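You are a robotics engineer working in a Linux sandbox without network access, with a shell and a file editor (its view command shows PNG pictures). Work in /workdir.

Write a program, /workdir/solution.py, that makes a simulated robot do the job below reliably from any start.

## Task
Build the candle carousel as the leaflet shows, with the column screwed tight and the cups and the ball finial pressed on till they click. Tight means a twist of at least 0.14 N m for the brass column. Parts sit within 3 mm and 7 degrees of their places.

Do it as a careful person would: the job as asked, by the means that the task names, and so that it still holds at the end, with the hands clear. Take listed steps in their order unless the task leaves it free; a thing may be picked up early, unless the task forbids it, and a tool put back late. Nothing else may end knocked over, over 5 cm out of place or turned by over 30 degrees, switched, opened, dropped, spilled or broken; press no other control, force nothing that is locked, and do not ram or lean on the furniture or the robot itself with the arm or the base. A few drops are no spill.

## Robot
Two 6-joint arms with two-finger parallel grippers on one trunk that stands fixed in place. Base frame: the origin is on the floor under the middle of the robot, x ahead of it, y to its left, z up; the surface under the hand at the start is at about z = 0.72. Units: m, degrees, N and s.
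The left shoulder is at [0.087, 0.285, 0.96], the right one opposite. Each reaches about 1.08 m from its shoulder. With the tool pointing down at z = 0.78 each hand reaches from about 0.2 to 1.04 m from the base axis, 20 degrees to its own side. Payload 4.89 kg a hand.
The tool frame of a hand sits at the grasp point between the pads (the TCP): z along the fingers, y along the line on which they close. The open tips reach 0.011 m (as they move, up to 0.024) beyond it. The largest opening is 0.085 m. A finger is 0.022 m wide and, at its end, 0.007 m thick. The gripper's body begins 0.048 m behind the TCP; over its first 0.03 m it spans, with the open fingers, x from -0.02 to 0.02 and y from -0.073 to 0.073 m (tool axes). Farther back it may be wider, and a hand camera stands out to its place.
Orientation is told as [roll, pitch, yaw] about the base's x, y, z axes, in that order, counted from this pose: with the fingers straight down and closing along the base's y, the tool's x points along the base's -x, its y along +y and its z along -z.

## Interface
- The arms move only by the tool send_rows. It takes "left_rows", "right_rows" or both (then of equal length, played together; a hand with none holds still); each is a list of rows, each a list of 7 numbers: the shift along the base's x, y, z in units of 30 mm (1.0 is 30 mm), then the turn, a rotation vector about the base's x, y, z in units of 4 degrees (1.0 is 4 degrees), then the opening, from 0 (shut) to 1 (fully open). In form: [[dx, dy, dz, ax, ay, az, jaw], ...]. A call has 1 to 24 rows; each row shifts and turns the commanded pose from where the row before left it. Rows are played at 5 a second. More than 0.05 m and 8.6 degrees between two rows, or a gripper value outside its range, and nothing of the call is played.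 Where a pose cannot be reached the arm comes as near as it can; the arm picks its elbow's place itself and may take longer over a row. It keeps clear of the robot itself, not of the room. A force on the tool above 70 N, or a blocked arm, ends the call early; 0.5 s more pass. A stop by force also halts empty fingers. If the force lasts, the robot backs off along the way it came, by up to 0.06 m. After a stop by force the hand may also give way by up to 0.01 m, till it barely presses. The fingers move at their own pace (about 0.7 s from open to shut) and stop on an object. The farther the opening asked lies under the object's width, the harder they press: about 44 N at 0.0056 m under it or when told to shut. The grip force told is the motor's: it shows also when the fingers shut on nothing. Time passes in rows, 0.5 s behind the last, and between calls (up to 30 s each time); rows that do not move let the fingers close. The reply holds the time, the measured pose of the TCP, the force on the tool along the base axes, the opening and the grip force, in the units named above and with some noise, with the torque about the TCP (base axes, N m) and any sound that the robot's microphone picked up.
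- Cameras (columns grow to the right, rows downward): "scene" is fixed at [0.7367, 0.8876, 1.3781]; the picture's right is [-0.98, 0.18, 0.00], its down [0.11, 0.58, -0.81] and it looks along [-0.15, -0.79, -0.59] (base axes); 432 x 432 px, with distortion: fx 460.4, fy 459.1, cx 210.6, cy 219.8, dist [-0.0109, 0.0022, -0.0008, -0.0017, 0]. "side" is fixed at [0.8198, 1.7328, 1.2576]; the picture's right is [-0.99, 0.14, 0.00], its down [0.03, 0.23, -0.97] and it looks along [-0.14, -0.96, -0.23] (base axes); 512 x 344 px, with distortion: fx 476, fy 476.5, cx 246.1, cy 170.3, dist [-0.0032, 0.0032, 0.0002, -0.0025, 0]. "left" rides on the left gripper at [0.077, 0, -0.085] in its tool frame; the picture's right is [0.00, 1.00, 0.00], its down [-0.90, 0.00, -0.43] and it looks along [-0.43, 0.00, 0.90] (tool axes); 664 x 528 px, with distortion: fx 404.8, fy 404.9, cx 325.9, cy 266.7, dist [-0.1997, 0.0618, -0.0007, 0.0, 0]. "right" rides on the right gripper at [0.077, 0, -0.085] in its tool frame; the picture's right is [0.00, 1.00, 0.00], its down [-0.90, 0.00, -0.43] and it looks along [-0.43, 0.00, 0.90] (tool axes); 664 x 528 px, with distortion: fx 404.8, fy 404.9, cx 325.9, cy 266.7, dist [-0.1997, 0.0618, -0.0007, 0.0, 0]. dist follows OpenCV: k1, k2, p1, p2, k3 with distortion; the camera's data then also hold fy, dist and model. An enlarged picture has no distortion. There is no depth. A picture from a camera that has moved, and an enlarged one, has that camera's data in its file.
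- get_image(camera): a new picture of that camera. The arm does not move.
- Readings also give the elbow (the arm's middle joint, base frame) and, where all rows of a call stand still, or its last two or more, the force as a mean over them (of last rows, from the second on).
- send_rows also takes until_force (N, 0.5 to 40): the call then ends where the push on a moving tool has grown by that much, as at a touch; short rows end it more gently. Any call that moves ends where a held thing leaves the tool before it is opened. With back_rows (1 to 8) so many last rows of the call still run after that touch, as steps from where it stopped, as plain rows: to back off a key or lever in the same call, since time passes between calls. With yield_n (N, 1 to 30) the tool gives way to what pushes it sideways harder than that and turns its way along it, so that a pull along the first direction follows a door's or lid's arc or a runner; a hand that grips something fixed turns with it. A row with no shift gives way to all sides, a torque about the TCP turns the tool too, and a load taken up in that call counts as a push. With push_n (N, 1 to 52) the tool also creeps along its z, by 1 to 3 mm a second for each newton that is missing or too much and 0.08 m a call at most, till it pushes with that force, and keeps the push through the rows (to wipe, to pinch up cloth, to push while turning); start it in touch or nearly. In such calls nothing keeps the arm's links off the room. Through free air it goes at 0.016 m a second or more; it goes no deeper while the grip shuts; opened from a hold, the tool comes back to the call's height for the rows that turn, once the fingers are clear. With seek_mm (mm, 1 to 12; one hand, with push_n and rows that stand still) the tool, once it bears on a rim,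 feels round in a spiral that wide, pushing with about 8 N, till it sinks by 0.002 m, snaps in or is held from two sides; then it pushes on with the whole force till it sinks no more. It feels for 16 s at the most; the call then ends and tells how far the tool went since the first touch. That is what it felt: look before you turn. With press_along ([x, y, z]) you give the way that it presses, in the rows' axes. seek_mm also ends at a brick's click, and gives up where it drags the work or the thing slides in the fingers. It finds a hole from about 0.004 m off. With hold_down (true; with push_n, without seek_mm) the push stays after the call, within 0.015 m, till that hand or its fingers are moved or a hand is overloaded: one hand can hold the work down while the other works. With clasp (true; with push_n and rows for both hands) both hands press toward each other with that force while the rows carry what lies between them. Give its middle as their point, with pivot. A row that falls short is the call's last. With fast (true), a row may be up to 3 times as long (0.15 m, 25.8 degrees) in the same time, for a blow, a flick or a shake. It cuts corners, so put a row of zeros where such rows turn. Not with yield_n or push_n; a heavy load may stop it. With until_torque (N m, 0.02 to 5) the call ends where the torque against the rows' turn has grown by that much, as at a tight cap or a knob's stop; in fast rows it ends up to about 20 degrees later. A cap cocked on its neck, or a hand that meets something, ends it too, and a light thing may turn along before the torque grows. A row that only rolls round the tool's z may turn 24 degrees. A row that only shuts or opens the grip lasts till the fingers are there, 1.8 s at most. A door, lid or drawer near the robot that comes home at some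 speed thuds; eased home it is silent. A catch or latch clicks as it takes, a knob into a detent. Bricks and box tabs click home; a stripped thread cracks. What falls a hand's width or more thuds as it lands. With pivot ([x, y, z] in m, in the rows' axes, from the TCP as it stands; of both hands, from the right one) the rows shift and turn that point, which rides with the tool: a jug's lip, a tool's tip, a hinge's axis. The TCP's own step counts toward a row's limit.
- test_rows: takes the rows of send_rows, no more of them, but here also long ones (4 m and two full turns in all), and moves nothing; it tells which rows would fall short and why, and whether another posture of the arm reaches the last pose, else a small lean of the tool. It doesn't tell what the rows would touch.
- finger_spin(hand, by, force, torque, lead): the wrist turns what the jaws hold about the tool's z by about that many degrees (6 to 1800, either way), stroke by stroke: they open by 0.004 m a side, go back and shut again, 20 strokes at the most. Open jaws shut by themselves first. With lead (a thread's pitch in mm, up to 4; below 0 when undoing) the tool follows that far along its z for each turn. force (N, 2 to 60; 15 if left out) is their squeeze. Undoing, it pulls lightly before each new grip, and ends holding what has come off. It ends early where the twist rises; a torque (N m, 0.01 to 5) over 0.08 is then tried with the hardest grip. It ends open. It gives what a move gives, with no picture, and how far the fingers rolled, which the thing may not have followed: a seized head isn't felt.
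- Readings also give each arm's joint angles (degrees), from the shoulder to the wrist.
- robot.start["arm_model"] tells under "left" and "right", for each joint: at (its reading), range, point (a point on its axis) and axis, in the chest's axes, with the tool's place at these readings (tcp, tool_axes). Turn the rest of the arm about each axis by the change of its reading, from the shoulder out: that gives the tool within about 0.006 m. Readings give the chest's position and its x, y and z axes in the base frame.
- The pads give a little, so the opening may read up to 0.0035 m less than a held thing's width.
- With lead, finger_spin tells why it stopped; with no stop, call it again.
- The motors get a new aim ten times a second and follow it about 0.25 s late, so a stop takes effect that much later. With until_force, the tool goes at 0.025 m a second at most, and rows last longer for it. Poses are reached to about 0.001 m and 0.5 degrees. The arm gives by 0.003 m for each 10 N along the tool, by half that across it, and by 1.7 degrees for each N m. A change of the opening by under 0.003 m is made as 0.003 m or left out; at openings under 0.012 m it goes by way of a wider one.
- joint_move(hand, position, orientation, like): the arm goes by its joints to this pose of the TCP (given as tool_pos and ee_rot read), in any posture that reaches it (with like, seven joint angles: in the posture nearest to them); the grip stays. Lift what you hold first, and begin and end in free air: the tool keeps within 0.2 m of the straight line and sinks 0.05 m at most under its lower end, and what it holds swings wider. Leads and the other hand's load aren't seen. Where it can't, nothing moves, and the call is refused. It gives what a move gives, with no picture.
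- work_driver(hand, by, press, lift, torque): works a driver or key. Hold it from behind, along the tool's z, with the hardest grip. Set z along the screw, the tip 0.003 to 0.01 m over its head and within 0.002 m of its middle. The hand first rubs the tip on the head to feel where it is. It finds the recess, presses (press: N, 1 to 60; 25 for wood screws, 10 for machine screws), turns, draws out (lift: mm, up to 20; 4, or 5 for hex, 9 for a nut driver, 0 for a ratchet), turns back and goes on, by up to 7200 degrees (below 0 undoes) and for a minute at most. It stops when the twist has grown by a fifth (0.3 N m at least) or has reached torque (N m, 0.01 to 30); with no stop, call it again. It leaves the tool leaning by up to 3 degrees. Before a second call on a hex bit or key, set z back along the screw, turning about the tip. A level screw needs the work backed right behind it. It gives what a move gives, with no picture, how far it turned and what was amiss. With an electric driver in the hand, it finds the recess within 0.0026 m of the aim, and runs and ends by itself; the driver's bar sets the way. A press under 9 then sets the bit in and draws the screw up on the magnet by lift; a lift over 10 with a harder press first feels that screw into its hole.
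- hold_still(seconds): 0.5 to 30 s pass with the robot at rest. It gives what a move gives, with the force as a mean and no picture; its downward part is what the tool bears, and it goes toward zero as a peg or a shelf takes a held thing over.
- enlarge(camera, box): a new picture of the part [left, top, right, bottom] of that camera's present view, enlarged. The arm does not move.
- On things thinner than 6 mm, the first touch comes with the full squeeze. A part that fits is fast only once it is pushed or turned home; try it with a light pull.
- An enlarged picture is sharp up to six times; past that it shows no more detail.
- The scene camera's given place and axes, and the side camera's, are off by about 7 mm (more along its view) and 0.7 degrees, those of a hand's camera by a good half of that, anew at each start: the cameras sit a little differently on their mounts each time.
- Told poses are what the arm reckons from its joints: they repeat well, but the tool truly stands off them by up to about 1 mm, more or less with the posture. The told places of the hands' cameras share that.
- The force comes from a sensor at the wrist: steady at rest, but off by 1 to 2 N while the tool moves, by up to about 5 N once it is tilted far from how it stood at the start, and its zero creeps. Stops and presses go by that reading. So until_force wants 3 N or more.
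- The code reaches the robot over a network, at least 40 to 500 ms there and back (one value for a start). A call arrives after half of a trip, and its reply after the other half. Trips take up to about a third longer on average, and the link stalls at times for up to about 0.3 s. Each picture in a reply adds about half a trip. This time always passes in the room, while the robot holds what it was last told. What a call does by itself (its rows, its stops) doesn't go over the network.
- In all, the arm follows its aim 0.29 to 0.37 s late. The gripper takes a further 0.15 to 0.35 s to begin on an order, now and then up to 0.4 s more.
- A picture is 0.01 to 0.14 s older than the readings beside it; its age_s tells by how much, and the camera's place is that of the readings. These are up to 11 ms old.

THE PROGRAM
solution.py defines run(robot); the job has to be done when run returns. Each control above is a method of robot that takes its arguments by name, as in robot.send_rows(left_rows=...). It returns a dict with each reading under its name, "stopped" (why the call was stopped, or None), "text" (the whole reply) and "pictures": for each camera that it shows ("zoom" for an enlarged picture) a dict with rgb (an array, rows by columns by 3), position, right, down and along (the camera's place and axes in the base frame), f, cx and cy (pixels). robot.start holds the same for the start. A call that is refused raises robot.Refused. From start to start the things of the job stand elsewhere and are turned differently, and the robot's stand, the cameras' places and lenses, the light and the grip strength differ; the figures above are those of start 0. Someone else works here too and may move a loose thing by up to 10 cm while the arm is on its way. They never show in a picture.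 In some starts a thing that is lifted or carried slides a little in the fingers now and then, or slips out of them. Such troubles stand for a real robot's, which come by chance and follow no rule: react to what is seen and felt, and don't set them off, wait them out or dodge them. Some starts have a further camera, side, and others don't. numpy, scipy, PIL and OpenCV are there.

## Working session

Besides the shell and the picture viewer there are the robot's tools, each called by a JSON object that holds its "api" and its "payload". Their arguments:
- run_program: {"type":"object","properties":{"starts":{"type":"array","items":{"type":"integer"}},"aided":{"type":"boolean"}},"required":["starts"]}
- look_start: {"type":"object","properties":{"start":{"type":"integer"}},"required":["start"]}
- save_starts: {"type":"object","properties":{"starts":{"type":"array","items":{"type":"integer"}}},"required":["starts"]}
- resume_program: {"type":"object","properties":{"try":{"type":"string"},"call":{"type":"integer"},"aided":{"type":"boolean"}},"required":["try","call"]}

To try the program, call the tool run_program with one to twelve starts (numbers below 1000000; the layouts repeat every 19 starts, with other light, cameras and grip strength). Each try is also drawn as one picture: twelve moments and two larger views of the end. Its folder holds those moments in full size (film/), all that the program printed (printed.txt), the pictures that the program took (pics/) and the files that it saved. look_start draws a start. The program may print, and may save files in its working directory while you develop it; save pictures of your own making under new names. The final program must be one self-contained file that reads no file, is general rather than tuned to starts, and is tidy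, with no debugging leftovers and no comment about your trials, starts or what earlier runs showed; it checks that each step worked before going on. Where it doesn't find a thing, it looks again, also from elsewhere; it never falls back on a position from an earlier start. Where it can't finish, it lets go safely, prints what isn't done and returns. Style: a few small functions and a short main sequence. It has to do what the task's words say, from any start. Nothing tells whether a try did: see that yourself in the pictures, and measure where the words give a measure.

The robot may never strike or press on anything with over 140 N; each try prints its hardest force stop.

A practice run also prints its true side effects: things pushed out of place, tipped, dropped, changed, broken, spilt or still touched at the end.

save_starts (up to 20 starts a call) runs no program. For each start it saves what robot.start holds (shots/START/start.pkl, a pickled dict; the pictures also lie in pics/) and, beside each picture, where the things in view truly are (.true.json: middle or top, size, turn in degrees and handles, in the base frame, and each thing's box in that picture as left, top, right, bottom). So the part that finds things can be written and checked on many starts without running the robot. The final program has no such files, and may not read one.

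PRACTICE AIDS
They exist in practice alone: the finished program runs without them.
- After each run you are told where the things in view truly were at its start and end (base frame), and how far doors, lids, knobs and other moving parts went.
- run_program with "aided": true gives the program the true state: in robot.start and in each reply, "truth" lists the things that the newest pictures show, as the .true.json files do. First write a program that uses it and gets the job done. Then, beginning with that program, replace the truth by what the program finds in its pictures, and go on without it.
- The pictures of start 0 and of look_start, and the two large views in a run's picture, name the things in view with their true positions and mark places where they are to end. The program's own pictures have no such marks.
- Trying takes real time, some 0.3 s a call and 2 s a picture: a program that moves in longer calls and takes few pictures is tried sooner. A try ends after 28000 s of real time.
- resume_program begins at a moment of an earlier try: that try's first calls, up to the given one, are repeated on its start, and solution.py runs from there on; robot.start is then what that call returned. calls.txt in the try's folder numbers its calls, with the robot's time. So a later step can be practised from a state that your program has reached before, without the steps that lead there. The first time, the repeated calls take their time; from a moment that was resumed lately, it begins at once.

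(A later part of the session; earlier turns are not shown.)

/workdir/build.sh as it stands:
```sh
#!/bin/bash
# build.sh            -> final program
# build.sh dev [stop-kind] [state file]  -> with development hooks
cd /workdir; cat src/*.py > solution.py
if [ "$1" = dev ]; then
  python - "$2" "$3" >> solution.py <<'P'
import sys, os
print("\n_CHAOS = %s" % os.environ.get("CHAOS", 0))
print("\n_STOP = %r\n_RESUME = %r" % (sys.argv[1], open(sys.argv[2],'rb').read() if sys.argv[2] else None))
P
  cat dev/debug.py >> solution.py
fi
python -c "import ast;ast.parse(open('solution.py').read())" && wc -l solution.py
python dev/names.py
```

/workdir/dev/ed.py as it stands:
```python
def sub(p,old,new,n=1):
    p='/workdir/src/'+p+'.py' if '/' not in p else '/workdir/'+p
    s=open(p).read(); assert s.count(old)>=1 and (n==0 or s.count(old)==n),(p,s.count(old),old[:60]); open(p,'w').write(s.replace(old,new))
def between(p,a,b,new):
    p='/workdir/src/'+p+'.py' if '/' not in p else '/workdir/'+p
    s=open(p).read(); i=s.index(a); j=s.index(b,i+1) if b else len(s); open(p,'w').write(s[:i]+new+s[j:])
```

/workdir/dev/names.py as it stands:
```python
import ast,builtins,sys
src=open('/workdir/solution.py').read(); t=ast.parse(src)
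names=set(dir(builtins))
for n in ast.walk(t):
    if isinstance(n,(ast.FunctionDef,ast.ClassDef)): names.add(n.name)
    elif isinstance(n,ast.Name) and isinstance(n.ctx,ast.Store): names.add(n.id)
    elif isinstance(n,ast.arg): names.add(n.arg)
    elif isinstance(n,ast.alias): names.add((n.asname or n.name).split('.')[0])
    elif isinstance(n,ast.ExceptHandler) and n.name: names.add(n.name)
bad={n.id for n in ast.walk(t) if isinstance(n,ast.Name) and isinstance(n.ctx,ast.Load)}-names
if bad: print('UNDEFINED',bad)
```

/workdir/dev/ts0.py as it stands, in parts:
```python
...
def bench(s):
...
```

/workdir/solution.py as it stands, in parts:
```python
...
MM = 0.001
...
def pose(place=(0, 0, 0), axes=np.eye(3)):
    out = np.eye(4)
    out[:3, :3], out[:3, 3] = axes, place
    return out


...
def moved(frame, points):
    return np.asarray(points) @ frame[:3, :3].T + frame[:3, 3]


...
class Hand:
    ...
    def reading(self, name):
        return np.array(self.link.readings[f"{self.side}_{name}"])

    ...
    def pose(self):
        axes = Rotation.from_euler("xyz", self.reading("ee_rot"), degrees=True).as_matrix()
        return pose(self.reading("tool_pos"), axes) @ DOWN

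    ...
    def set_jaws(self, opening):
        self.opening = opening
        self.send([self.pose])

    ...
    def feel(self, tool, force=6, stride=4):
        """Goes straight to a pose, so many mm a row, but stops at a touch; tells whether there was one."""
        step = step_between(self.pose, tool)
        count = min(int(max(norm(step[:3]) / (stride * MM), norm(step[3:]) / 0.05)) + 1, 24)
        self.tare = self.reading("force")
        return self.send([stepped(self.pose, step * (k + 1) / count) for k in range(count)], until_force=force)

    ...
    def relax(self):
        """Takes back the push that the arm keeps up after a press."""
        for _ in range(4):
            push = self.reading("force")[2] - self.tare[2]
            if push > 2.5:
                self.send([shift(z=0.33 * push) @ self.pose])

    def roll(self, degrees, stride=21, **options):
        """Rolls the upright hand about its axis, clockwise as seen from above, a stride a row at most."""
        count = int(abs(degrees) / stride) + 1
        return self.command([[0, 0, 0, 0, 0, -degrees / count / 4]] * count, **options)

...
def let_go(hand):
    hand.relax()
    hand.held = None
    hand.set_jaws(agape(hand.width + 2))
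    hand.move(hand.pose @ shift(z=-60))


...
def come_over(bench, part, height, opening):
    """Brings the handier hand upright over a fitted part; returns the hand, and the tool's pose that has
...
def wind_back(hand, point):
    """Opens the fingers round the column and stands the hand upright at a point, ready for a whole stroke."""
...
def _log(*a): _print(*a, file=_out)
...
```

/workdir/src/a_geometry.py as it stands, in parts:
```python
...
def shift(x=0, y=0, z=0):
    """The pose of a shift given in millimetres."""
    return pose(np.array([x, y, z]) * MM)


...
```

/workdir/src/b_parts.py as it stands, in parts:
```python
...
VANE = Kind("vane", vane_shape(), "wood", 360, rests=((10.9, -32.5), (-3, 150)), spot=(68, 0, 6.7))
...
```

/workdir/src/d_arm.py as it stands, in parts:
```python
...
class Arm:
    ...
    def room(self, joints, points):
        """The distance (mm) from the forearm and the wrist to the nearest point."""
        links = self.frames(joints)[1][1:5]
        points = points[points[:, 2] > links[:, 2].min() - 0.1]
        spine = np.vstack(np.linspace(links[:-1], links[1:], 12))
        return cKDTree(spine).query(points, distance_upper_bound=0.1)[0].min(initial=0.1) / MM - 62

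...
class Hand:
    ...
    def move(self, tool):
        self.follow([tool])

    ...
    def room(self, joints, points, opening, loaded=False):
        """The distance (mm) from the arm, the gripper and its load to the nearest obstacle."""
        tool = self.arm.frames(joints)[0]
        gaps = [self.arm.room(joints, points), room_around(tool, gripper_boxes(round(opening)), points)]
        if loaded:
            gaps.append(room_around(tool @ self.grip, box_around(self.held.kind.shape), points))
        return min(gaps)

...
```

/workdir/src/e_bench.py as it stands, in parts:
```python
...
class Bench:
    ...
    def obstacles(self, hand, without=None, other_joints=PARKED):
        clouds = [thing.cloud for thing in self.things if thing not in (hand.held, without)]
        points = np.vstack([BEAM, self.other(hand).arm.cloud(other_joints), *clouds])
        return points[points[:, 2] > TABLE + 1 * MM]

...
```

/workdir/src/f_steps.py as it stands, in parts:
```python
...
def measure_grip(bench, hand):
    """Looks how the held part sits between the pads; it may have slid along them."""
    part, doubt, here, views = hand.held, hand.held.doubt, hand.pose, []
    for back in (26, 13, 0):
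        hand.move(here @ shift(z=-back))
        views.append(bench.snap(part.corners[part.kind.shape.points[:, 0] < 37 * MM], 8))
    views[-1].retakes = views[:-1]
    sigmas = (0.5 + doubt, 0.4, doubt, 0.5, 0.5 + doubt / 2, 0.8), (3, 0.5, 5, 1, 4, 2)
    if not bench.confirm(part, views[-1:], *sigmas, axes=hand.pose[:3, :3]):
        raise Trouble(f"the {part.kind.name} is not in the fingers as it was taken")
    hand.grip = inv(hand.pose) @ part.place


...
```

View /workdir/v/a.png

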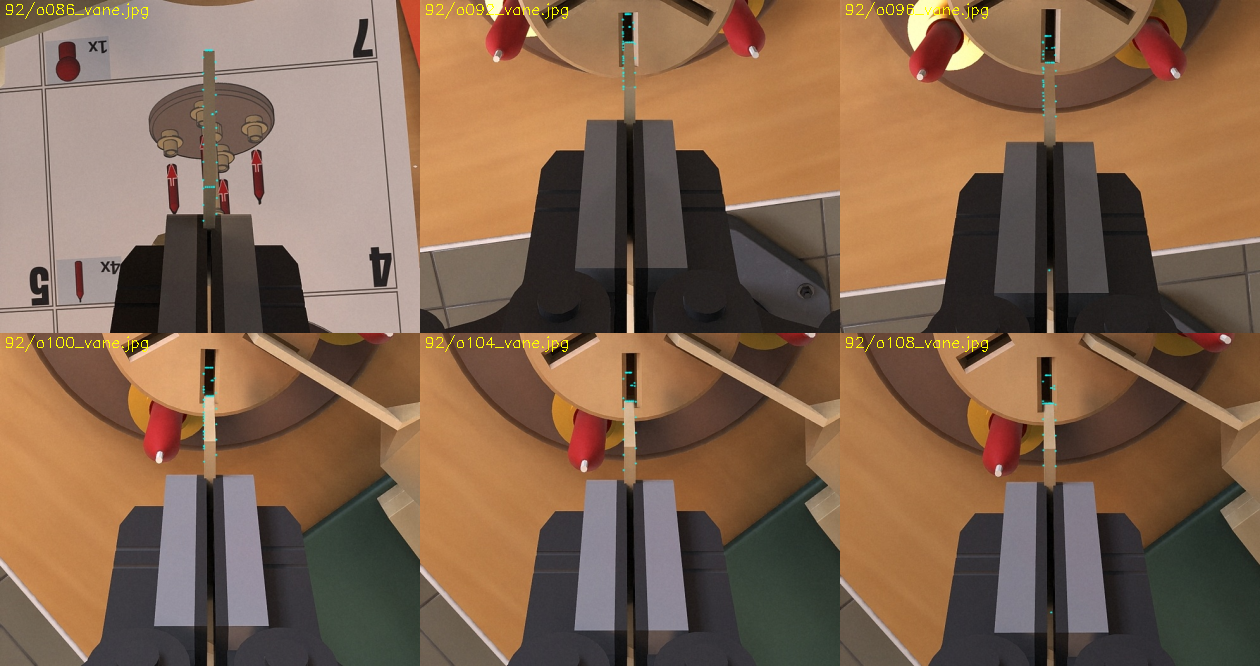

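```bash
cd /workdir && PYTHONPATH=dev python - <<'E'
from ed import *
sub('f_steps','''    for back in (26, 13, 0):
        hand.move(here @ shift(z=-back))
''','''    aside = 8 * (part.kind is VANE and hand.room(hand.joints, bench.obstacles(hand), hand.width) > 12)
    for offset in ((0, aside, -26), (0, -aside, -13), (0, 0, 0)):
        hand.move(here @ shift(*offset))
''')
E
./build.sh dev none runs/031_start92/state0379.pkl; sed -n '/does not go into its seat/,$p' runs/031_start92/log.txt | head -12 | cut -c1-180
```

```text
1875 solution.py
!!!! Trouble: the vane does not go into its seat.
   v133 vane a=0.38 d=[0.45 0.24 0.04] r=[-0.28 -0.12  0.37] at=[ 771.69 -259.27  775.56] 0.4s
    #542 t=975.7 {'until_force': 4} p=[0.7726, -0.2296, 0.7705] F=[-0.4, 0.1, 0.6] Tz=0.03 w=0.0017  row 10 (right hand): touch
   v139 base a=0.47 d=[-0.59 -1.   -0.  ] r=[-0.    0.    0.52] at=[814.96 -11.59 720.  ] 1.3s
   v139 base a=0.46 d=[ 0.  0. -0.] r=[0.   0.   0.22] at=[814.96 -11.59 720.  ] 0.7s
   v139 hub a=0.45 d=[ 0.42 -0.34  0.  ] r=[0.   0.   1.55] at=[815.38 -11.95 875.  ] 1.3s
   v140 base a=0.52 d=[0.29 0.97 0.  ] r=[ 0. -0. -0.] at=[815.68 -10.96 720.  ] 1.3s
   v140 base a=0.51 d=[-0. -0. -0.] r=[-0.   -0.    0.05] at=[815.68 -10.96 720.  ] 0.6s
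   v140 hub a=0.44 d=[0.39 0.62 0.  ] r=[ 0.   -0.   -2.98] at=[816.06 -10.36 875.  ] 1.2s
   v139 candle a=0.57 d=[-1.64  0.09 -0.01] r=[-0.    0.07 -0.03] at=[770.   -45.33 754.99] 0.0s
   v140 candle a=0.50 d=[-0.87  0.34  0.01] r=[-0.12 -0.11 -0.01] at=[770.9  -45.16 755.01] 0.6s
   v139 candle a=0.58 d=[-0.23 -0.19  0.  ] r=[ 0.09  0.08 -0.  ] at=[780.72  33.91 755.01] 0.0s
```

{"api": "resume_program", "payload": {"try": "031_start92", "call": 379}}

```text
start 92: the program ran to its end; ended at 1007 s after 127 calls; force stops 0; side effects: none; picture: runs/032_start92/film.png
truly, at the start (base frame, m): carousel base middle [0.815, -0.011, 0.737], turned -97.0 degrees; chime candle middle [0.899, 0.339, 0.771], turned -90.0 degrees; chime candle middle [0.899, 0.283, 0.771], turned -90.0 degrees; chime candle middle [0.899, 0.227, 0.771], turned -90.0 degrees; chime candle middle [0.899, 0.171, 0.771], turned -90.0 degrees; fan hub middle [0.776, 0.409, 0.729], turned 111.0 degrees; fan vane middle [0.754, -0.173, 0.752], turned 0.0 degrees; fan vane middle [0.754, -0.235, 0.752], turned 0.0 degrees; fan vane middle [0.754, -0.297, 0.752], turned 0.0 degrees; fan vane middle [0.866, -0.173, 0.752], turned 0.0 degrees; fan vane middle [0.866, -0.235, 0.752], turned 0.0 degrees; fan vane middle [0.774, -0.395, 0.727], turned 105.0 degrees; brass column middle [0.75, 0.333, 0.812], turned -90.0 degrees; candle cup middle [0.83, 0.339, 0.743], turned -90.0 degrees; candle cup middle [0.83, 0.283, 0.743], turned -90.0 degrees; candle cup middle [0.83, 0.227, 0.743], turned -90.0 degrees
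truly, at the end (base frame, m): carousel base middle [0.816, -0.011, 0.737], turned -97.0 degrees; chime candle middle [0.85, -0.056, 0.794], turned -23.0 degrees; chime candle middle [0.861, 0.024, 0.794], turned -112.0 degrees; chime candle middle [0.781, 0.034, 0.794], turned -83.0 degrees; chime candle middle [0.771, -0.045, 0.794], turned -128.0 degrees; fan hub middle [0.816, -0.011, 0.884], turned 50.0 degrees; fan vane middle [0.835, -0.065, 0.895], turned -70.0 degrees; fan vane middle [0.759, -0.001, 0.895], turned 170.0 degrees; fan vane middle [0.778, -0.055, 0.895], turned -130.0 degrees; fan vane middle [0.872, -0.022, 0.895], turned -10.0 degrees; fan vane middle [0.853, 0.032, 0.895], turned 50.0 degrees; fan vane middle [0.796, 0.043, 0.895], turned 110.0 degrees; brass column middle [0.816, -0.011, 0.824], turned -86.0 degrees; candle cup middle [0.85, -0.056, 0.755], turned -127.0 degrees; candle cup middle [0.781, 0.034, 0.755], turned -112.0 degrees; candle cup middle [0.771, -0.045, 0.755], turned -129.0 degrees
t=1006.7 #506 The carousel is built.
```

```bash
cd /workdir && sed '/== end/,$d' runs/032_start92/log.txt | grep -E "vane a=|inserted" | cut -c1-120; ./build.sh dev none; cp solution.py /tmp/dev7.py; cat src/*.py > bak/v7.py
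```

```text
   v89 vane a=0.67 d=[ 0.73  0.01 -0.01] r=[-0.    0.1  -0.03] at=[ 706.2  -234.78  752.07] 0.0s
   v92 vane a=0.41 d=[-0.74  0.01 -0.92] r=[0.04 0.37 0.21] at=[805.88 -10.04 930.76] 0.5s
  inserted, left [-0.09  0.1   1.47] calls 3
   v94 vane a=0.66 d=[-0.2   0.2  -0.13] r=[-0.42 -2.45  0.11] at=[805.77  -9.02 894.94] 0.0s
   v95 vane a=0.62 d=[ 0.39 -0.39 -0.03] r=[ 0.03  0.2  -0.15] at=[ 705.86 -297.05  752.13] 0.0s
   v98 vane a=0.53 d=[-1.07 -0.   -0.07] r=[-0.   -0.18 -0.  ] at=[808.9  -19.65 929.79] 0.0s
  inserted, left [-0.05  0.09 -0.05] calls 3
   v100 vane a=0.52 d=[-0.53  0.37  0.03] r=[ 0.61 -0.8  -0.72] at=[809.23 -18.16 893.84] 0.0s
   v101 vane a=0.63 d=[ 0.5  -0.25 -0.02] r=[ 0.07  0.24 -0.14] at=[ 817.76 -234.89  752.16] 0.0s
   v104 vane a=0.50 d=[-1.29  0.03  0.26] r=[-0.3  -0.9   0.58] at=[821.51  -1.82 929.09] 0.5s
  inserted, left [ 0.25  0.1  -0.24] calls 7
   v106 vane a=0.58 d=[ 0.16 -0.46 -0.  ] r=[-0.55  0.39  0.1 ] at=[821.76  -3.63 893.57] 0.0s
   v107 vane a=0.61 d=[ 0.22  0.02 -0.05] r=[-0.1   0.1   0.13] at=[ 787.96 -439.91  733.65] 0.0s
   v110 vane a=0.48 d=[0.07 0.   0.03] r=[-0.22 -0.45  0.2 ] at=[812.97  -1.99 929.48] 0.5s
  inserted, left [-0.03  0.04  0.29] calls 3
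   v112 vane a=0.68 d=[-0.29 -0.32 -0.14] r=[-2.57 -0.25  0.37] at=[812.25  -2.06 894.96] 0.0s
  inserted, left [-0.23  0.19  1.56] calls 3
1875 solution.py
```

{"api": "run_program", "payload": {"starts": [76,77,78,79,80,81,82,83,84,86]}}

```text
start 76: the program ran to its end; ended at 1163 s after 580 calls; force stops 0; side effects: none; picture: runs/033_start76/film.png
truly, at the start (base frame, m): carousel base middle [0.65, 0.071, 0.737], turned -134.0 degrees; chime candle middle [0.927, 0.238, 0.771], turned -130.0 degrees; chime candle middle [0.891, 0.196, 0.771], turned -130.0 degrees; chime candle middle [0.855, 0.153, 0.771], turned -130.0 degrees; chime candle middle [0.818, 0.11, 0.771], turned -130.0 degrees; fan hub middle [0.689, 0.253, 0.737], turned -55.0 degrees; fan vane middle [0.481, -0.019, 0.752], turned -45.0 degrees; fan vane middle [0.438, -0.063, 0.752], turned -45.0 degrees; fan vane middle [0.394, -0.107, 0.752], turned -45.0 degrees; fan vane middle [0.578, -0.078, 0.731], turned 11.0 degrees; fan vane middle [0.387, -0.206, 0.727], turned 98.0 degrees; fan vane middle [0.473, -0.186, 0.752], turned -45.0 degrees; brass column middle [0.81, 0.33, 0.812], turned -130.0 degrees; candle cup middle [0.918, 0.336, 0.735], turned 137.0 degrees; candle cup middle [0.839, 0.24, 0.743], turned -130.0 degrees; candle cup middle [0.802, 0.198, 0.743], turned -130.0 degrees
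truly, at the end (base frame, m): carousel base middle [0.65, 0.07, 0.737], turned -134.0 degrees; chime candle middle [0.594, 0.07, 0.794], turned 136.0 degrees; chime candle middle [0.707, 0.07, 0.794], turned -164.0 degrees; chime candle middle [0.65, 0.014, 0.794], turned 153.0 degrees; chime candle middle [0.649, 0.127, 0.794], turned -150.0 degrees; fan hub middle [0.65, 0.07, 0.884], turned -61.0 degrees; fan vane middle [0.678, 0.02, 0.895], turned -61.0 degrees; fan vane middle [0.621, 0.021, 0.895], turned -121.0 degrees; fan vane middle [0.68, 0.119, 0.895], turned 59.0 degrees; fan vane middle [0.623, 0.12, 0.895], turned 119.0 degrees; fan vane middle [0.593, 0.071, 0.895], turned 179.0 degrees; fan vane middle [0.708, 0.069, 0.895], turned -1.0 degrees; brass column middle [0.65, 0.07, 0.824], turned -155.0 degrees; candle cup middle [0.651, 0.014, 0.755], turned 45.0 degrees; candle cup middle [0.594, 0.07, 0.755], turned -143.0 degrees; candle cup middle [0.707, 0.071, 0.755], turned -133.0 degrees
t=201.3 #60 missing {'column': 1, 'cup': 3, 'candle': 3, 'vane': 2}
t=1163.4 #580 The carousel is built.

start 77: the program ran to its end; ended at 928 s after 506 calls; force stops 0; side effects: none; picture: runs/033_start77/film.png
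truly, at the start (base frame, m): carousel base middle [0.71, 0.053, 0.737], turned 139.0 degrees; chime candle middle [1.017, 0.24, 0.771], turned -135.0 degrees; chime candle middle [0.977, 0.201, 0.771], turned -135.0 degrees; chime candle middle [0.938, 0.161, 0.771], turned -135.0 degrees; chime candle middle [0.898, 0.122, 0.771], turned -135.0 degrees; fan hub middle [0.764, 0.226, 0.737], turned 33.0 degrees; fan vane middle [0.552, -0.019, 0.752], turned -45.0 degrees; fan vane middle [0.508, -0.063, 0.752], turned -45.0 degrees; fan vane middle [0.465, -0.107, 0.752], turned -45.0 degrees; fan vane middle [0.631, -0.098, 0.752], turned -45.0 degrees; fan vane middle [0.588, -0.142, 0.752], turned -45.0 degrees; fan vane middle [0.469, -0.21, 0.727], turned 119.0 degrees; brass column middle [0.907, 0.342, 0.812], turned -135.0 degrees; candle cup middle [1.001, 0.296, 0.743], turned -173.0 degrees; candle cup middle [0.928, 0.25, 0.743], turned -135.0 degrees; candle cup middle [0.871, 0.267, 0.743], turned -40.0 degrees
truly, at the end (base frame, m): carousel base middle [0.709, 0.052, 0.737], turned 139.0 degrees; chime candle middle [0.766, 0.056, 0.794], turned 108.0 degrees; chime candle middle [0.713, -0.005, 0.794], turned -87.0 degrees; chime candle middle [0.653, 0.048, 0.794], turned -101.0 degrees; chime candle middle [0.706, 0.108, 0.794], turned -176.0 degrees; fan hub middle [0.709, 0.052, 0.884], turned 32.0 degrees; fan vane middle [0.661, 0.022, 0.895], turned -148.0 degrees; fan vane middle [0.707, 0.109, 0.895], turned 92.0 degrees; fan vane middle [0.758, 0.082, 0.895], turned 32.0 degrees; fan vane middle [0.76, 0.025, 0.895], turned -28.0 degrees; fan vane middle [0.711, -0.006, 0.895], turned -88.0 degrees; fan vane middle [0.659,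 0.079, 0.895], turned 151.0 degrees; brass column middle [0.709, 0.052, 0.824], turned -168.0 degrees; candle cup middle [0.653, 0.049, 0.755], turned 146.0 degrees; candle cup middle [0.713, -0.004, 0.755], turned 138.0 degrees; candle cup middle [0.706, 0.108, 0.755], turned -38.0 degrees
t=928.1 #506 The carousel is built.

start 78: the simulator could not run this start; take another

start 79: the program ran to its end; ended at 1175 s after 550 calls; force stops 0; side effects: none; picture: runs/033_start79/film.png
truly, at the start (base frame, m): carousel base middle [0.643, -0.148, 0.737], turned -135.0 degrees; chime candle middle [0.946, 0.028, 0.771], turned -135.0 degrees; chime candle middle [0.907, -0.011, 0.771], turned -135.0 degrees; chime candle middle [0.867, -0.051, 0.771], turned -135.0 degrees; chime candle middle [0.827, -0.09, 0.771], turned -135.0 degrees; fan hub middle [0.842, 0.207, 0.733], turned -35.0 degrees; fan vane middle [0.353, -0.364, 0.727], turned -55.0 degrees; fan vane middle [0.438, -0.275, 0.752], turned -45.0 degrees; fan vane middle [0.394, -0.319, 0.752], turned -45.0 degrees; fan vane middle [0.52, -0.187, 0.729], turned -75.0 degrees; fan vane middle [0.517, -0.354, 0.752], turned -45.0 degrees; fan vane middle [0.45, -0.409, 0.731], turned -141.0 degrees; brass column middle [0.836, 0.13, 0.812], turned -135.0 degrees; candle cup middle [0.926, 0.085, 0.743], turned 12.0 degrees; candle cup middle [0.858, 0.038, 0.743], turned -135.0 degrees; candle cup middle [0.818, -0.002, 0.743], turned -135.0 degrees
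truly, at the end (base frame, m): carousel base middle [0.644, -0.147, 0.737], turned -136.0 degrees; chime candle middle [0.7, -0.148, 0.794], turned 135.0 degrees; chime candle middle [0.643, -0.204, 0.794], turned -76.0 degrees; chime candle middle [0.645, -0.09, 0.794], turned -166.0 degrees; chime candle middle [0.587, -0.146, 0.794], turned 179.0 degrees; fan hub middle [0.644, -0.147, 0.884], turned -88.0 degrees; fan vane middle [0.643, -0.09, 0.895], turned 92.0 degrees; fan vane middle [0.693, -0.117, 0.895], turned 32.0 degrees; fan vane middle [0.695, -0.174, 0.895], turned -28.0 degrees; fan vane middle [0.645, -0.205, 0.895], turned -88.0 degrees; fan vane middle [0.595, -0.177, 0.895], turned -148.0 degrees; fan vane middle [0.594, -0.12, 0.895], turned 152.0 degrees; brass column middle [0.644, -0.147, 0.824], turned -143.0 degrees; candle cup middle [0.643, -0.204, 0.755], turned 59.0 degrees; candle cup middle [0.7, -0.148, 0.755], turned -166.0 degrees; candle cup middle [0.645, -0.091, 0.755], turned -135.0 degrees
t=279.0 #107 Trouble: the fingers missed the cup.
t=567.1 #244 rim cup 1.3
t=1174.5 #550 The carousel is built.

start 80: the program ran to its end; ended at 1482 s after 623 calls; force stops 0; side effects: none; picture: runs/033_start80/film.png
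truly, at the start (base frame, m): carousel base middle [0.681, 0.132, 0.737], turned -137.0 degrees; chime candle middle [0.981, 0.276, 0.771], turned -135.0 degrees; chime candle middle [0.942, 0.236, 0.771], turned -135.0 degrees; chime candle middle [0.902, 0.197, 0.771], turned -135.0 degrees; chime candle middle [0.863, 0.157, 0.771], turned -135.0 degrees; fan hub middle [1.01, 0.416, 0.729], turned -57.0 degrees; fan vane middle [0.553, 0.036, 0.731], turned -167.0 degrees; fan vane middle [0.473, -0.028, 0.752], turned -45.0 degrees; fan vane middle [0.429, -0.071, 0.752], turned -45.0 degrees; fan vane middle [0.624, -0.056, 0.731], turned -154.0 degrees; fan vane middle [0.364, -0.111, 0.727], turned 145.0 degrees; fan vane middle [0.454, -0.194, 0.731], turned -136.0 degrees; brass column middle [0.872, 0.377, 0.812], turned -135.0 degrees; candle cup middle [0.933, 0.325, 0.743], turned -135.0 degrees; candle cup middle [0.893, 0.285, 0.743], turned -135.0 degrees; candle cup middle [0.853, 0.245, 0.743], turned -135.0 degrees
truly, at the end (base frame, m): carousel base middle [0.687, 0.125, 0.737], turned 143.0 degrees; chime candle middle [0.631, 0.117, 0.794], turned -83.0 degrees; chime candle middle [0.695, 0.068, 0.794], turned -97.0 degrees; chime candle middle [0.743, 0.132, 0.794], turned 173.0 degrees; chime candle middle [0.68, 0.181, 0.794], turned -98.0 degrees; fan hub middle [0.687, 0.125, 0.884], turned -23.0 degrees; fan vane middle [0.641, 0.09, 0.895], turned -143.0 degrees; fan vane middle [0.694, 0.068, 0.895], turned -83.0 degrees; fan vane middle [0.68, 0.182, 0.895], turned 97.0 degrees; fan vane middle [0.74, 0.102, 0.895], turned -23.0 degrees; fan vane middle [0.733, 0.159, 0.895], turned 37.0 degrees; fan vane middle [0.634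, 0.147, 0.895], turned 157.0 degrees; brass column middle [0.687, 0.125, 0.824], turned 142.0 degrees; candle cup middle [0.68, 0.181, 0.755], turned -172.0 degrees; candle cup middle [0.695, 0.069, 0.755], turned -170.0 degrees; candle cup middle [0.743, 0.132, 0.755], turned -139.0 degrees
t=375.7 #146 Trouble: the left arm was stopped on its way: stopped in row 1 (left hand): the held thing left the tool; the commanded pose is now the measured one.
t=610.9 #240 Trouble: the left arm was stopped on its way: stopped in row 7 (left hand): the held thing left the tool; the commanded pose is now the measured one.
t=925.7 #382 Trouble: the fingers missed the finial.
t=1167.0 #485 rim vane -0.1
t=1481.6 #623 The carousel is built.

start 81: the program ran to its end; ended at 1473 s after 618 calls; force stops 0; side effects: none; picture: runs/033_start81/film.png
truly, at the start (base frame, m): carousel base middle [0.686, -0.096, 0.737], turned -141.0 degrees; chime candle middle [0.981, 0.064, 0.771], turned -135.0 degrees; chime candle middle [0.942, 0.024, 0.771], turned -135.0 degrees; chime candle middle [0.902, -0.015, 0.771], turned -135.0 degrees; chime candle middle [0.863, -0.055, 0.771], turned -135.0 degrees; fan hub middle [0.717, 0.099, 0.734], turned -51.0 degrees; fan vane middle [0.517, -0.196, 0.752], turned -45.0 degrees; fan vane middle [0.473, -0.24, 0.752], turned -45.0 degrees; fan vane middle [0.429, -0.283, 0.752], turned -45.0 degrees; fan vane middle [0.596, -0.275, 0.752], turned -45.0 degrees; fan vane middle [0.512, -0.37, 0.731], turned 53.0 degrees; fan vane middle [0.371, -0.344, 0.727], turned -59.0 degrees; brass column middle [0.872, 0.165, 0.812], turned -135.0 degrees; candle cup middle [0.949, 0.105, 0.743], turned -111.0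 degrees; candle cup middle [0.893, 0.073, 0.743], turned -135.0 degrees; candle cup middle [0.817, 0.07, 0.743], turned 105.0 degrees
truly, at the end (base frame, m): carousel base middle [0.687, -0.096, 0.737], turned -141.0 degrees; chime candle middle [0.744, -0.102, 0.794], turned 113.0 degrees; chime candle middle [0.681, -0.153, 0.794], turned -81.0 degrees; chime candle middle [0.694, -0.04, 0.794], turned -171.0 degrees; chime candle middle [0.631, -0.09, 0.794], turned -172.0 degrees; fan hub middle [0.687, -0.096, 0.884], turned -98.0 degrees; fan vane middle [0.695, -0.04, 0.895], turned 82.0 degrees; fan vane middle [0.634, -0.119, 0.895], turned -158.0 degrees; fan vane middle [0.74, -0.075, 0.895], turned 22.0 degrees; fan vane middle [0.733, -0.131, 0.895], turned -38.0 degrees; fan vane middle [0.642, -0.062, 0.895], turned 142.0 degrees; fan vane middle [0.679, -0.153, 0.895], turned -98.0 degrees; brass column middle [0.687, -0.096, 0.824], turned -147.0 degrees; candle cup middle [0.681, -0.152, 0.755], turned -73.0 degrees; candle cup middle [0.631, -0.09, 0.755], turned -157.0 degrees; candle cup middle [0.694, -0.04, 0.755], turned 96.0 degrees
t=1029.4 #459 rim vane -5.4
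t=1052.5 #473 rim vane -4.8
t=1061.3 #480 Trouble: the vane is not in the fingers as it was taken.
t=1072.8 #484 Trouble: the vane can't be brought to its place in this grip.
t=1164.2 #515 Trouble: the vane is no longer where it was.
t=1472.4 #618 The carousel is built.

start 82: the program ran to its end; ended at 1065 s after 503 calls; force stops 0; side effects: none; picture: runs/033_start82/film.png
truly, at the start (base frame, m): carousel base middle [0.622, -0.084, 0.737], turned -129.0 degrees; chime candle middle [0.946, 0.099, 0.771], turned -135.0 degrees; chime candle middle [0.906, 0.06, 0.771], turned -135.0 degrees; chime candle middle [0.867, 0.02, 0.771], turned -135.0 degrees; chime candle middle [0.827, -0.02, 0.771], turned -135.0 degrees; fan hub middle [0.687, 0.046, 0.733], turned 39.0 degrees; fan vane middle [0.482, -0.16, 0.752], turned -45.0 degrees; fan vane middle [0.438, -0.204, 0.752], turned -45.0 degrees; fan vane middle [0.394, -0.248, 0.752], turned -45.0 degrees; fan vane middle [0.561, -0.24, 0.752], turned -45.0 degrees; fan vane middle [0.517, -0.283, 0.752], turned -45.0 degrees; fan vane middle [0.473, -0.327, 0.752], turned -45.0 degrees; brass column middle [0.836, 0.2, 0.812], turned -135.0 degrees; candle cup middle [0.897, 0.148, 0.743], turned -135.0 degrees; candle cup middle [0.858, 0.108, 0.743], turned -135.0 degrees; candle cup middle [0.792, 0.133, 0.743], turned -16.0 degrees
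truly, at the end (base frame, m): carousel base middle [0.623, -0.085, 0.737], turned -130.0 degrees; chime candle middle [0.618, -0.029, 0.794], turned -160.0 degrees; chime candle middle [0.566, -0.09, 0.794], turned -99.0 degrees; chime candle middle [0.628, -0.141, 0.794], turned -114.0 degrees; chime candle middle [0.679, -0.08, 0.794], turned -159.0 degrees; fan hub middle [0.623, -0.085, 0.884], turned 36.0 degrees; fan vane middle [0.576, -0.118, 0.895], turned -144.0 degrees; fan vane middle [0.616, -0.028, 0.895], turned 96.0 degrees; fan vane middle [0.669, -0.051, 0.895], turned 36.0 degrees; fan vane middle [0.675, -0.107, 0.895], turned -24.0 degrees; fan vane middle [0.629, -0.142, 0.895], turned -84.0 degrees; fan vane middle [0.57, -0.062, 0.895], turned 156.0 degrees; brass column middle [0.623, -0.085, 0.824], turned -166.0 degrees; candle cup middle [0.679, -0.079, 0.755], turned -175.0 degrees; candle cup middle [0.628, -0.141, 0.755], turned 138.0 degrees; candle cup middle [0.618, -0.028, 0.755], turned -27.0 degrees
t=1064.6 #503 The carousel is built.

start 83: the program ran to its end; ended at 954 s after 507 calls; force stops 0; side effects: none; picture: runs/033_start83/film.png
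truly, at the start (base frame, m): carousel base middle [0.54, -0.034, 0.737], turned -137.0 degrees; chime candle middle [0.84, 0.134, 0.771], turned -135.0 degrees; chime candle middle [0.8, 0.095, 0.771], turned -135.0 degrees; chime candle middle [0.761, 0.055, 0.771], turned -135.0 degrees; chime candle middle [0.721, 0.016, 0.771], turned -135.0 degrees; fan hub middle [0.759, 0.337, 0.729], turned 102.0 degrees; fan vane middle [0.272, -0.324, 0.727], turned -31.0 degrees; fan vane middle [0.332, -0.169, 0.752], turned -45.0 degrees; fan vane middle [0.288, -0.213, 0.752], turned -45.0 degrees; fan vane middle [0.455, -0.204, 0.752], turned -45.0 degrees; fan vane middle [0.411, -0.248, 0.752], turned -45.0 degrees; fan vane middle [0.367, -0.292, 0.752], turned -45.0 degrees; brass column middle [0.73, 0.235, 0.812], turned -135.0 degrees; candle cup middle [0.828, 0.187, 0.743], turned 152.0 degrees; candle cup middle [0.752, 0.144, 0.743], turned -135.0 degrees; candle cup middle [0.699, 0.093, 0.743], turned 26.0 degrees
truly, at the end (base frame, m): carousel base middle [0.541, -0.035, 0.737], turned -136.0 degrees; chime candle middle [0.484, -0.034, 0.794], turned -135.0 degrees; chime candle middle [0.539, -0.091, 0.794], turned -136.0 degrees; chime candle middle [0.597, -0.036, 0.794], turned -151.0 degrees; chime candle middle [0.542, 0.022, 0.794], turned -121.0 degrees; fan hub middle [0.541, -0.034, 0.884], turned 46.0 degrees; fan vane middle [0.485, -0.02, 0.895], turned 166.0 degrees; fan vane middle [0.5, -0.075, 0.895], turned -134.0 degrees; fan vane middle [0.526, 0.021, 0.895], turned 106.0 degrees; fan vane middle [0.596, -0.049, 0.895], turned -14.0 degrees; fan vane middle [0.556, -0.09, 0.895], turned -74.0 degrees; fan vane middle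 [0.581, 0.007, 0.895], turned 46.0 degrees; brass column middle [0.541, -0.035, 0.824], turned -144.0 degrees; candle cup middle [0.597, -0.036, 0.755], turned 100.0 degrees; candle cup middle [0.484, -0.033, 0.755], turned 179.0 degrees; candle cup middle [0.542, 0.022, 0.755], turned 25.0 degrees
t=953.5 #507 The carousel is built.

start 84: the program ran to its end; ended at 1017 s after 525 calls; force stops 0; side effects: none; picture: runs/033_start84/film.png
truly, at the start (base frame, m): carousel base middle [0.669, -0.101, 0.737], turned -136.0 degrees; chime candle middle [0.975, 0.056, 0.771], turned -133.0 degrees; chime candle middle [0.937, 0.014, 0.771], turned -133.0 degrees; chime candle middle [0.899, -0.027, 0.771], turned -133.0 degrees; chime candle middle [0.861, -0.068, 0.771], turned -133.0 degrees; fan hub middle [0.912, 0.231, 0.729], turned 80.0 degrees; fan vane middle [0.517, -0.196, 0.752], turned -45.0 degrees; fan vane middle [0.473, -0.24, 0.752], turned -45.0 degrees; fan vane middle [0.429, -0.284, 0.752], turned -45.0 degrees; fan vane middle [0.596, -0.275, 0.752], turned -45.0 degrees; fan vane middle [0.371, -0.379, 0.727], turned -19.0 degrees; fan vane middle [0.55, -0.34, 0.735], turned -130.0 degrees; brass column middle [0.862, 0.152, 0.812], turned -133.0 degrees; candle cup middle [0.993, 0.124, 0.735], turned 113.0 degrees; candle cup middle [0.886, 0.061, 0.743], turned -133.0 degrees; candle cup middle [0.848, 0.02, 0.743], turned -133.0 degrees
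truly, at the end (base frame, m): carousel base middle [0.67, -0.101, 0.737], turned -137.0 degrees; chime candle middle [0.726, -0.102, 0.794], turned 119.0 degrees; chime candle middle [0.668, -0.158, 0.794], turned -76.0 degrees; chime candle middle [0.671, -0.044, 0.794], turned 178.0 degrees; chime candle middle [0.613, -0.1, 0.794], turned -121.0 degrees; fan hub middle [0.67, -0.101, 0.884], turned 45.0 degrees; fan vane middle [0.725, -0.116, 0.895], turned -15.0 degrees; fan vane middle [0.655, -0.046, 0.895], turned 105.0 degrees; fan vane middle [0.685, -0.157, 0.895], turned -75.0 degrees; fan vane middle [0.629, -0.142, 0.895], turned -135.0 degrees; fan vane middle [0.71, -0.06, 0.895], turned 45.0 degrees; fan vane middle [0.614, -0.087, 0.895], turned 165.0 degrees; brass column middle [0.67, -0.101, 0.824], turned -140.0 degrees; candle cup middle [0.613, -0.1, 0.755], turned 141.0 degrees; candle cup middle [0.726, -0.103, 0.755], turned -179.0 degrees; candle cup middle [0.668, -0.158, 0.755], turned -180.0 degrees
t=781.6 #406 rim vane -0.7
t=1017.3 #525 The carousel is built.

start 86: the program ran to its end; ended at 897 s after 511 calls; force stops 0; side effects: none; picture: runs/033_start86/film.png
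truly, at the start (base frame, m): carousel base middle [0.608, -0.13, 0.737], turned -136.0 degrees; chime candle middle [0.911, 0.064, 0.771], turned -135.0 degrees; chime candle middle [0.871, 0.024, 0.771], turned -135.0 degrees; chime candle middle [0.832, -0.015, 0.771], turned -135.0 degrees; chime candle middle [0.792, -0.055, 0.771], turned -135.0 degrees; fan hub middle [0.503, -0.036, 0.729], turned -135.0 degrees; fan vane middle [0.446, -0.196, 0.752], turned -45.0 degrees; fan vane middle [0.402, -0.24, 0.752], turned -45.0 degrees; fan vane middle [0.351, -0.317, 0.731], turned -141.0 degrees; fan vane middle [0.525, -0.275, 0.752], turned -45.0 degrees; fan vane middle [0.482, -0.319, 0.752], turned -45.0 degrees; fan vane middle [0.375, -0.439, 0.727], turned 24.0 degrees; brass column middle [0.801, 0.165, 0.812], turned -135.0 degrees; candle cup middle [0.851, 0.188, 0.735], turned 166.0 degrees; candle cup middle [0.809, 0.093, 0.743], turned -154.0 degrees; candle cup middle [0.783, 0.033, 0.743], turned -135.0 degrees
truly, at the end (base frame, m): carousel base middle [0.609, -0.13, 0.737], turned -138.0 degrees; chime candle middle [0.552, -0.127, 0.794], turned 177.0 degrees; chime candle middle [0.606, -0.187, 0.794], turned -123.0 degrees; chime candle middle [0.612, -0.074, 0.794], turned -123.0 degrees; chime candle middle [0.665, -0.133, 0.794], turned -168.0 degrees; fan hub middle [0.609, -0.13, 0.884], turned -138.0 degrees; fan vane middle [0.566, -0.169, 0.895], turned -138.0 degrees; fan vane middle [0.597, -0.074, 0.895], turned 102.0 degrees; fan vane middle [0.554, -0.114, 0.895], turned 163.0 degrees; fan vane middle [0.663, -0.148, 0.895], turned -18.0 degrees; fan vane middle [0.621, -0.186, 0.895], turned -78.0 degrees; fan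 vane middle [0.651, -0.092, 0.895], turned 42.0 degrees; brass column middle [0.609, -0.13, 0.824], turned -145.0 degrees; candle cup middle [0.665, -0.133, 0.755], turned 149.0 degrees; candle cup middle [0.612, -0.074, 0.755], turned -172.0 degrees; candle cup middle [0.552, -0.127, 0.755], turned 179.0 degrees
t=794.6 #461 rim vane -0.1
t=896.8 #511 The carousel is built.
```

```bash
cd /workdir && awk '/== fast column/{c=1} /== cup call/{c=0} c==1' runs/033_start80/log.txt | grep -v "until_force': 6" | cut -c1-170; for r in runs/033*; do echo "$r"; awk '/== fast column/{c=1} /== cup call/{c=0} c==1' $r/log.txt | grep -B2 -A20 "until_force': 5" | grep push_n | sed 's/.*push_n.: \([0-9]*\).*F=\[.*, \(.*\)\] Tz=\([^ ]*\) w=[^ ]* *\(row [0-9]*\)\?.*/\1:F\2,T\3 \4/' | tr '\n' ';'; echo; done
```

```text
== fast column call 45 t=129.4 cpu=48
   v18 column a=0.56 d=[-0.72  0.27 -0.  ] r=[-0.01 -0.01  0.  ] at=[680.61 131.39 745.  ] 0.0s
    #52 t=150.0 {'push_n': 12, 'until_torque': 0.1} p=[0.6807, 0.1322, 0.8798] F=[-5.2, 6.8, 13.7] Tz=0.01 w=0.0171  
    #53 t=159.2 {'push_n': 12, 'until_torque': 0.1} p=[0.6845, 0.1305, 0.8796] F=[6.6, -1.3, 10.1] Tz=0.0 w=0.0171  
    #60 t=178.4 {'push_n': 12, 'until_torque': 0.1} p=[0.6826, 0.1287, 0.8823] F=[5.3, -4.1, 12.5] Tz=0.04 w=0.0176  
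    #61 t=185.6 {'push_n': 12, 'until_torque': 0.1} p=[0.6786, 0.1303, 0.8823] F=[-7.7, 0.1, 13.6] Tz=-0.01 w=0.0176  
    #68 t=206.1 {'push_n': 12, 'until_torque': 0.1} p=[0.6802, 0.1322, 0.884] F=[-7.1, 2.7, 13.0] Tz=0.04 w=0.0171  
    #69 t=212.0 {'push_n': 12, 'until_torque': 0.1} p=[0.6835, 0.1329, 0.883] F=[6.4, 2.9, 11.4] Tz=0.03 w=0.0171  
    #77 t=231.1 {'push_n': 12, 'until_torque': 0.1} p=[0.6832, 0.1291, 0.8824] F=[5.9, -3.4, 12.7] Tz=0.02 w=0.0171  
    #78 t=237.1 {'push_n': 12, 'until_torque': 0.1} p=[0.6794, 0.1294, 0.8821] F=[-7.4, -0.8, 11.7] Tz=0.04 w=0.0171  
    #85 t=257.0 {'push_n': 12, 'until_torque': 0.1} p=[0.6797, 0.1326, 0.8827] F=[-4.8, 4.7, 12.9] Tz=0.04 w=0.0176  
    #86 t=262.9 {'push_n': 12, 'until_torque': 0.1} p=[0.6838, 0.1316, 0.8834] F=[6.6, 0.1, 12.7] Tz=0.09 w=0.0176  
    #93 t=276.6 {'until_force': 5} p=[0.6808, 0.1312, 0.861] F=[2.3, 1.8, 1.4] Tz=0.04 w=0.0305  row 6 (left hand): touch
    #95 t=279.8 {'push_n': 20} p=[0.6823, 0.1309, 0.8601] F=[4.1, 1.6, 11.0] Tz=0.1 w=0.0185  
    #96 t=281.1 {'push_n': 20} p=[0.6827, 0.131, 0.86] F=[3.6, 4.1, 18.1] Tz=0.14 w=0.0185  
    #97 t=282.4 {'push_n': 20} p=[0.6829, 0.131, 0.8603] F=[4.6, 4.3, 17.2] Tz=0.17 w=0.0185  
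    #98 t=283.6 {'push_n': 20} p=[0.6832, 0.131, 0.8603] F=[1.4, 3.0, 21.0] Tz=0.1 w=0.0185  
    #99 t=285.0 {'push_n': 20} p=[0.6833, 0.1309, 0.86] F=[1.4, 2.9, 21.4] Tz=0.18 w=0.0185  
    #100 t=286.3 {'push_n': 20} p=[0.6835, 0.1306, 0.86] F=[7.4, 1.7, 17.2] Tz=0.21 w=0.0185  
    #101 t=287.5 {'push_n': 20} p=[0.6837, 0.1307, 0.8599] F=[5.9, 2.2, 19.4] Tz=0.25 w=0.0185  
runs/033_start76
12:F0.5,T-0.19 row 14;20:F12.8,T0.2 ;20:F16.3,T0.22 ;
runs/033_start77
12:F0.1,T-0.13 row 15;20:F11.6,T0.17 ;20:F17.3,T0.19 ;20:F19.5,T0.21 ;20:F19.4,T0.23 ;
runs/033_start79
12:F1.1,T-0.15 row 15;20:F11.1,T0.16 ;20:F16.6,T0.21 ;20:F18.7,T0.19 ;20:F20.4,T0.26 ;
runs/033_start80
12:F12.7,T0.09 ;20:F11.0,T0.1 ;20:F18.1,T0.14 ;20:F17.2,T0.17 ;20:F21.0,T0.1 ;20:F21.4,T0.18 ;20:F17.2,T0.21 ;20:F19.4,T0.25 ;
runs/033_start81
12:F1.8,T-0.15 row 14;20:F11.4,T0.16 ;20:F17.2,T0.17 ;20:F19.1,T0.21 ;20:F19.3,T0.23 ;
runs/033_start82
12:F0.1,T-0.18 row 14;20:F12.0,T0.21 ;20:F17.8,T0.22 ;
runs/033_start83
12:F0.7,T-0.18 row 14;20:F12.8,T0.2 ;20:F17.0,T0.23 ;
runs/033_start84
12:F0.9,T-0.16 row 14;20:F11.3,T0.22 ;
runs/033_start86
12:F0.5,T-0.12 row 15;20:F11.2,T0.14 ;20:F17.6,T0.16 ;20:F19.3,T0.17 ;20:F19.4,T0.18 ;20:F21.7,T0.21 ;20:F19.3,T0.23 ;
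```

```bash
cd /workdir && for r in runs/033*; do awk '/== fast column/{c=1} /== cup call/{c=0} c==1' $r/log.txt | grep "until_torque" | sed 's/.*F=\[\(.*\), \(.*\), .*\] Tz=\([^ ]*\).*/\1 \2 \3/' | awk '{printf "%.0f@%.0f(%s) ", sqrt($1*$1+$2*$2), atan2($2,$1)*57.3,$3}'; echo; done
./build.sh dev cup runs/033_start80/state0045.pkl && cat >> solution.py <<'E'

def _trace(hand, label, n, **kw):
    out = []; p0 = hand.pose[:3, 3]
    for _ in range(n):
        s = hand.roll(30, 6.5, **kw)
        R = hand.pose[:3, :3]
        out.append('%s%s%s' % ((hand.reading('force') @ R).round().astype(int), ((hand.pose[:3, 3] - p0) @ R / MM)[:2].round(1), (hand.reading('ft_torque') @ R).round(2)))
    _log('TRACE', label, *out)
def screw_tight(bench, column):
    hand, _ = come_over(bench, column, 110, 30)
    wind_back(hand, moved(column.place, (0, 0, 0.136)))
    _trace(hand, 'free', 10)
    wind_back(hand, moved(column.place, (0, 0, 0.136)))
    hand.set_jaws(0)
    _trace(hand, 'push12', 10, push_n=12)
    hand.relax(); let_go(hand); hand, _ = come_over(bench, column, 110, 30)
    wind_back(hand, moved(column.place, (0, 0, 0.136)))
    hand.set_jaws(0)
    _trace(hand, 'nopush', 10)
    hand.relax(); let_go(hand); hand, _ = come_over(bench, column, 110, 30)
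    wind_back(hand, moved(column.place, (0, 0, 0.127)))
    hand.feel(shift(z=-20) @ hand.pose, 5)
    hand.set_jaws(0)
    _trace(hand, 'palm20', 10, push_n=20)
    hand.relax(); let_go(hand); hand, _ = come_over(bench, column, 110, 30)
E
```

```text
4@165(0.03) 3@159(0.01) 1@-108(0.02) 3@-164(0.01) 0@-146(0.02) 0@-90(0.03) 1@-16(0.01) 0@90(0.01) 3@-20(0.02) 0@0(-0.19) 
5@-2(0.04) 3@-17(0.04) 2@0(0.04) 1@-30(0.04) 2@-147(0.04) 2@-162(0.01) 2@-17(0.03) 2@-164(0.04) 1@-27(0.03) 0@-153(-0.13) 
3@-74(0.03) 3@-163(0.03) 3@-101(0.05) 4@-161(0.02) 1@45(0.03) 3@138(0.03) 3@129(0.03) 1@39(0.04) 2@117(0.03) 1@49(-0.15) 
9@127(0.01) 7@-11(0.0) 7@-38(0.04) 8@179(-0.01) 8@159(0.04) 7@24(0.03) 7@-30(0.02) 7@-174(0.04) 7@136(0.04) 7@1(0.09) 
2@-174(0.04) 2@162(0.03) 5@163(0.02) 4@155(0.04) 3@-142(0.02) 2@-156(0.03) 4@157(0.03) 4@154(0.02) 3@159(0.01) 1@162(-0.15) 
3@148(0.03) 4@136(0.04) 2@66(0.02) 1@66(0.03) 4@-166(0.03) 3@-158(0.03) 1@118(0.02) 4@141(0.04) 2@-74(0.02) 1@83(-0.18) 
3@143(0.04) 3@154(0.03) 1@146(0.03) 3@142(0.02) 1@148(0.03) 3@154(0.03) 4@152(0.02) 4@137(0.02) 3@147(0.04) 1@81(-0.18) 
6@150(0.05) 1@117(-0.01) 3@139(0.03) 2@97(0.02) 1@-79(0.03) 3@178(0.04) 1@105(0.04) 4@142(0.03) 3@-160(0.04) 1@124(-0.16) 
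7@150(0.04) 4@94(0.02) 4@68(0.02) 5@31(0.03) 3@0(0.02) 3@-16(0.02) 2@-15(0.03) 1@-165(0.02) 2@-24(0.03) 1@-32(-0.12) 
1875 solution.py
```

{"api": "resume_program", "payload": {"try": "033_start80", "call": 45}}

```text
start 80: the program ran to its end; ended at 292 s after 75 calls; force stops 0; side effects: none; picture: runs/034_start80/film.png
truly, at the start (base frame, m): carousel base middle [0.681, 0.132, 0.737], turned -137.0 degrees; chime candle middle [0.981, 0.276, 0.771], turned -135.0 degrees; chime candle middle [0.942, 0.236, 0.771], turned -135.0 degrees; chime candle middle [0.902, 0.197, 0.771], turned -135.0 degrees; chime candle middle [0.863, 0.157, 0.771], turned -135.0 degrees; fan hub middle [1.01, 0.416, 0.729], turned -57.0 degrees; fan vane middle [0.553, 0.036, 0.731], turned -167.0 degrees; fan vane middle [0.473, -0.028, 0.752], turned -45.0 degrees; fan vane middle [0.429, -0.071, 0.752], turned -45.0 degrees; fan vane middle [0.624, -0.056, 0.731], turned -154.0 degrees; fan vane middle [0.364, -0.111, 0.727], turned 145.0 degrees; fan vane middle [0.454, -0.194, 0.731], turned -136.0 degrees; brass column middle [0.872, 0.377, 0.812], turned -135.0 degrees; candle cup middle [0.933, 0.325, 0.743], turned -135.0 degrees; candle cup middle [0.893, 0.285, 0.743], turned -135.0 degrees; candle cup middle [0.853, 0.245, 0.743], turned -135.0 degrees
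truly, at the end (base frame, m): carousel base middle [0.681, 0.132, 0.737], turned 88.0 degrees; chime candle middle [0.981, 0.276, 0.771], turned -135.0 degrees; chime candle middle [0.942, 0.236, 0.771], turned -135.0 degrees; chime candle middle [0.902, 0.197, 0.771], turned -135.0 degrees; chime candle middle [0.863, 0.157, 0.771], turned -135.0 degrees; fan hub middle [1.01, 0.416, 0.729], turned -57.0 degrees; fan vane middle [0.553, 0.036, 0.731], turned -167.0 degrees; fan vane middle [0.473, -0.028, 0.752], turned -45.0 degrees; fan vane middle [0.429, -0.071, 0.752], turned -45.0 degrees; fan vane middle [0.624, -0.056, 0.731], turned -154.0 degrees; fan vane middle [0.364, -0.111, 0.727], turned 145.0 degrees; fan vane middle [0.454, -0.194, 0.731], turned -136.0 degrees; brass column middle [0.681, 0.132, 0.826], turned 32.0 degrees; candle cup middle [0.933, 0.325, 0.743], turned -135.0 degrees; candle cup middle [0.893, 0.285, 0.743], turned -135.0 degrees; candle cup middle [0.853, 0.245, 0.743], turned -135.0 degrees
```

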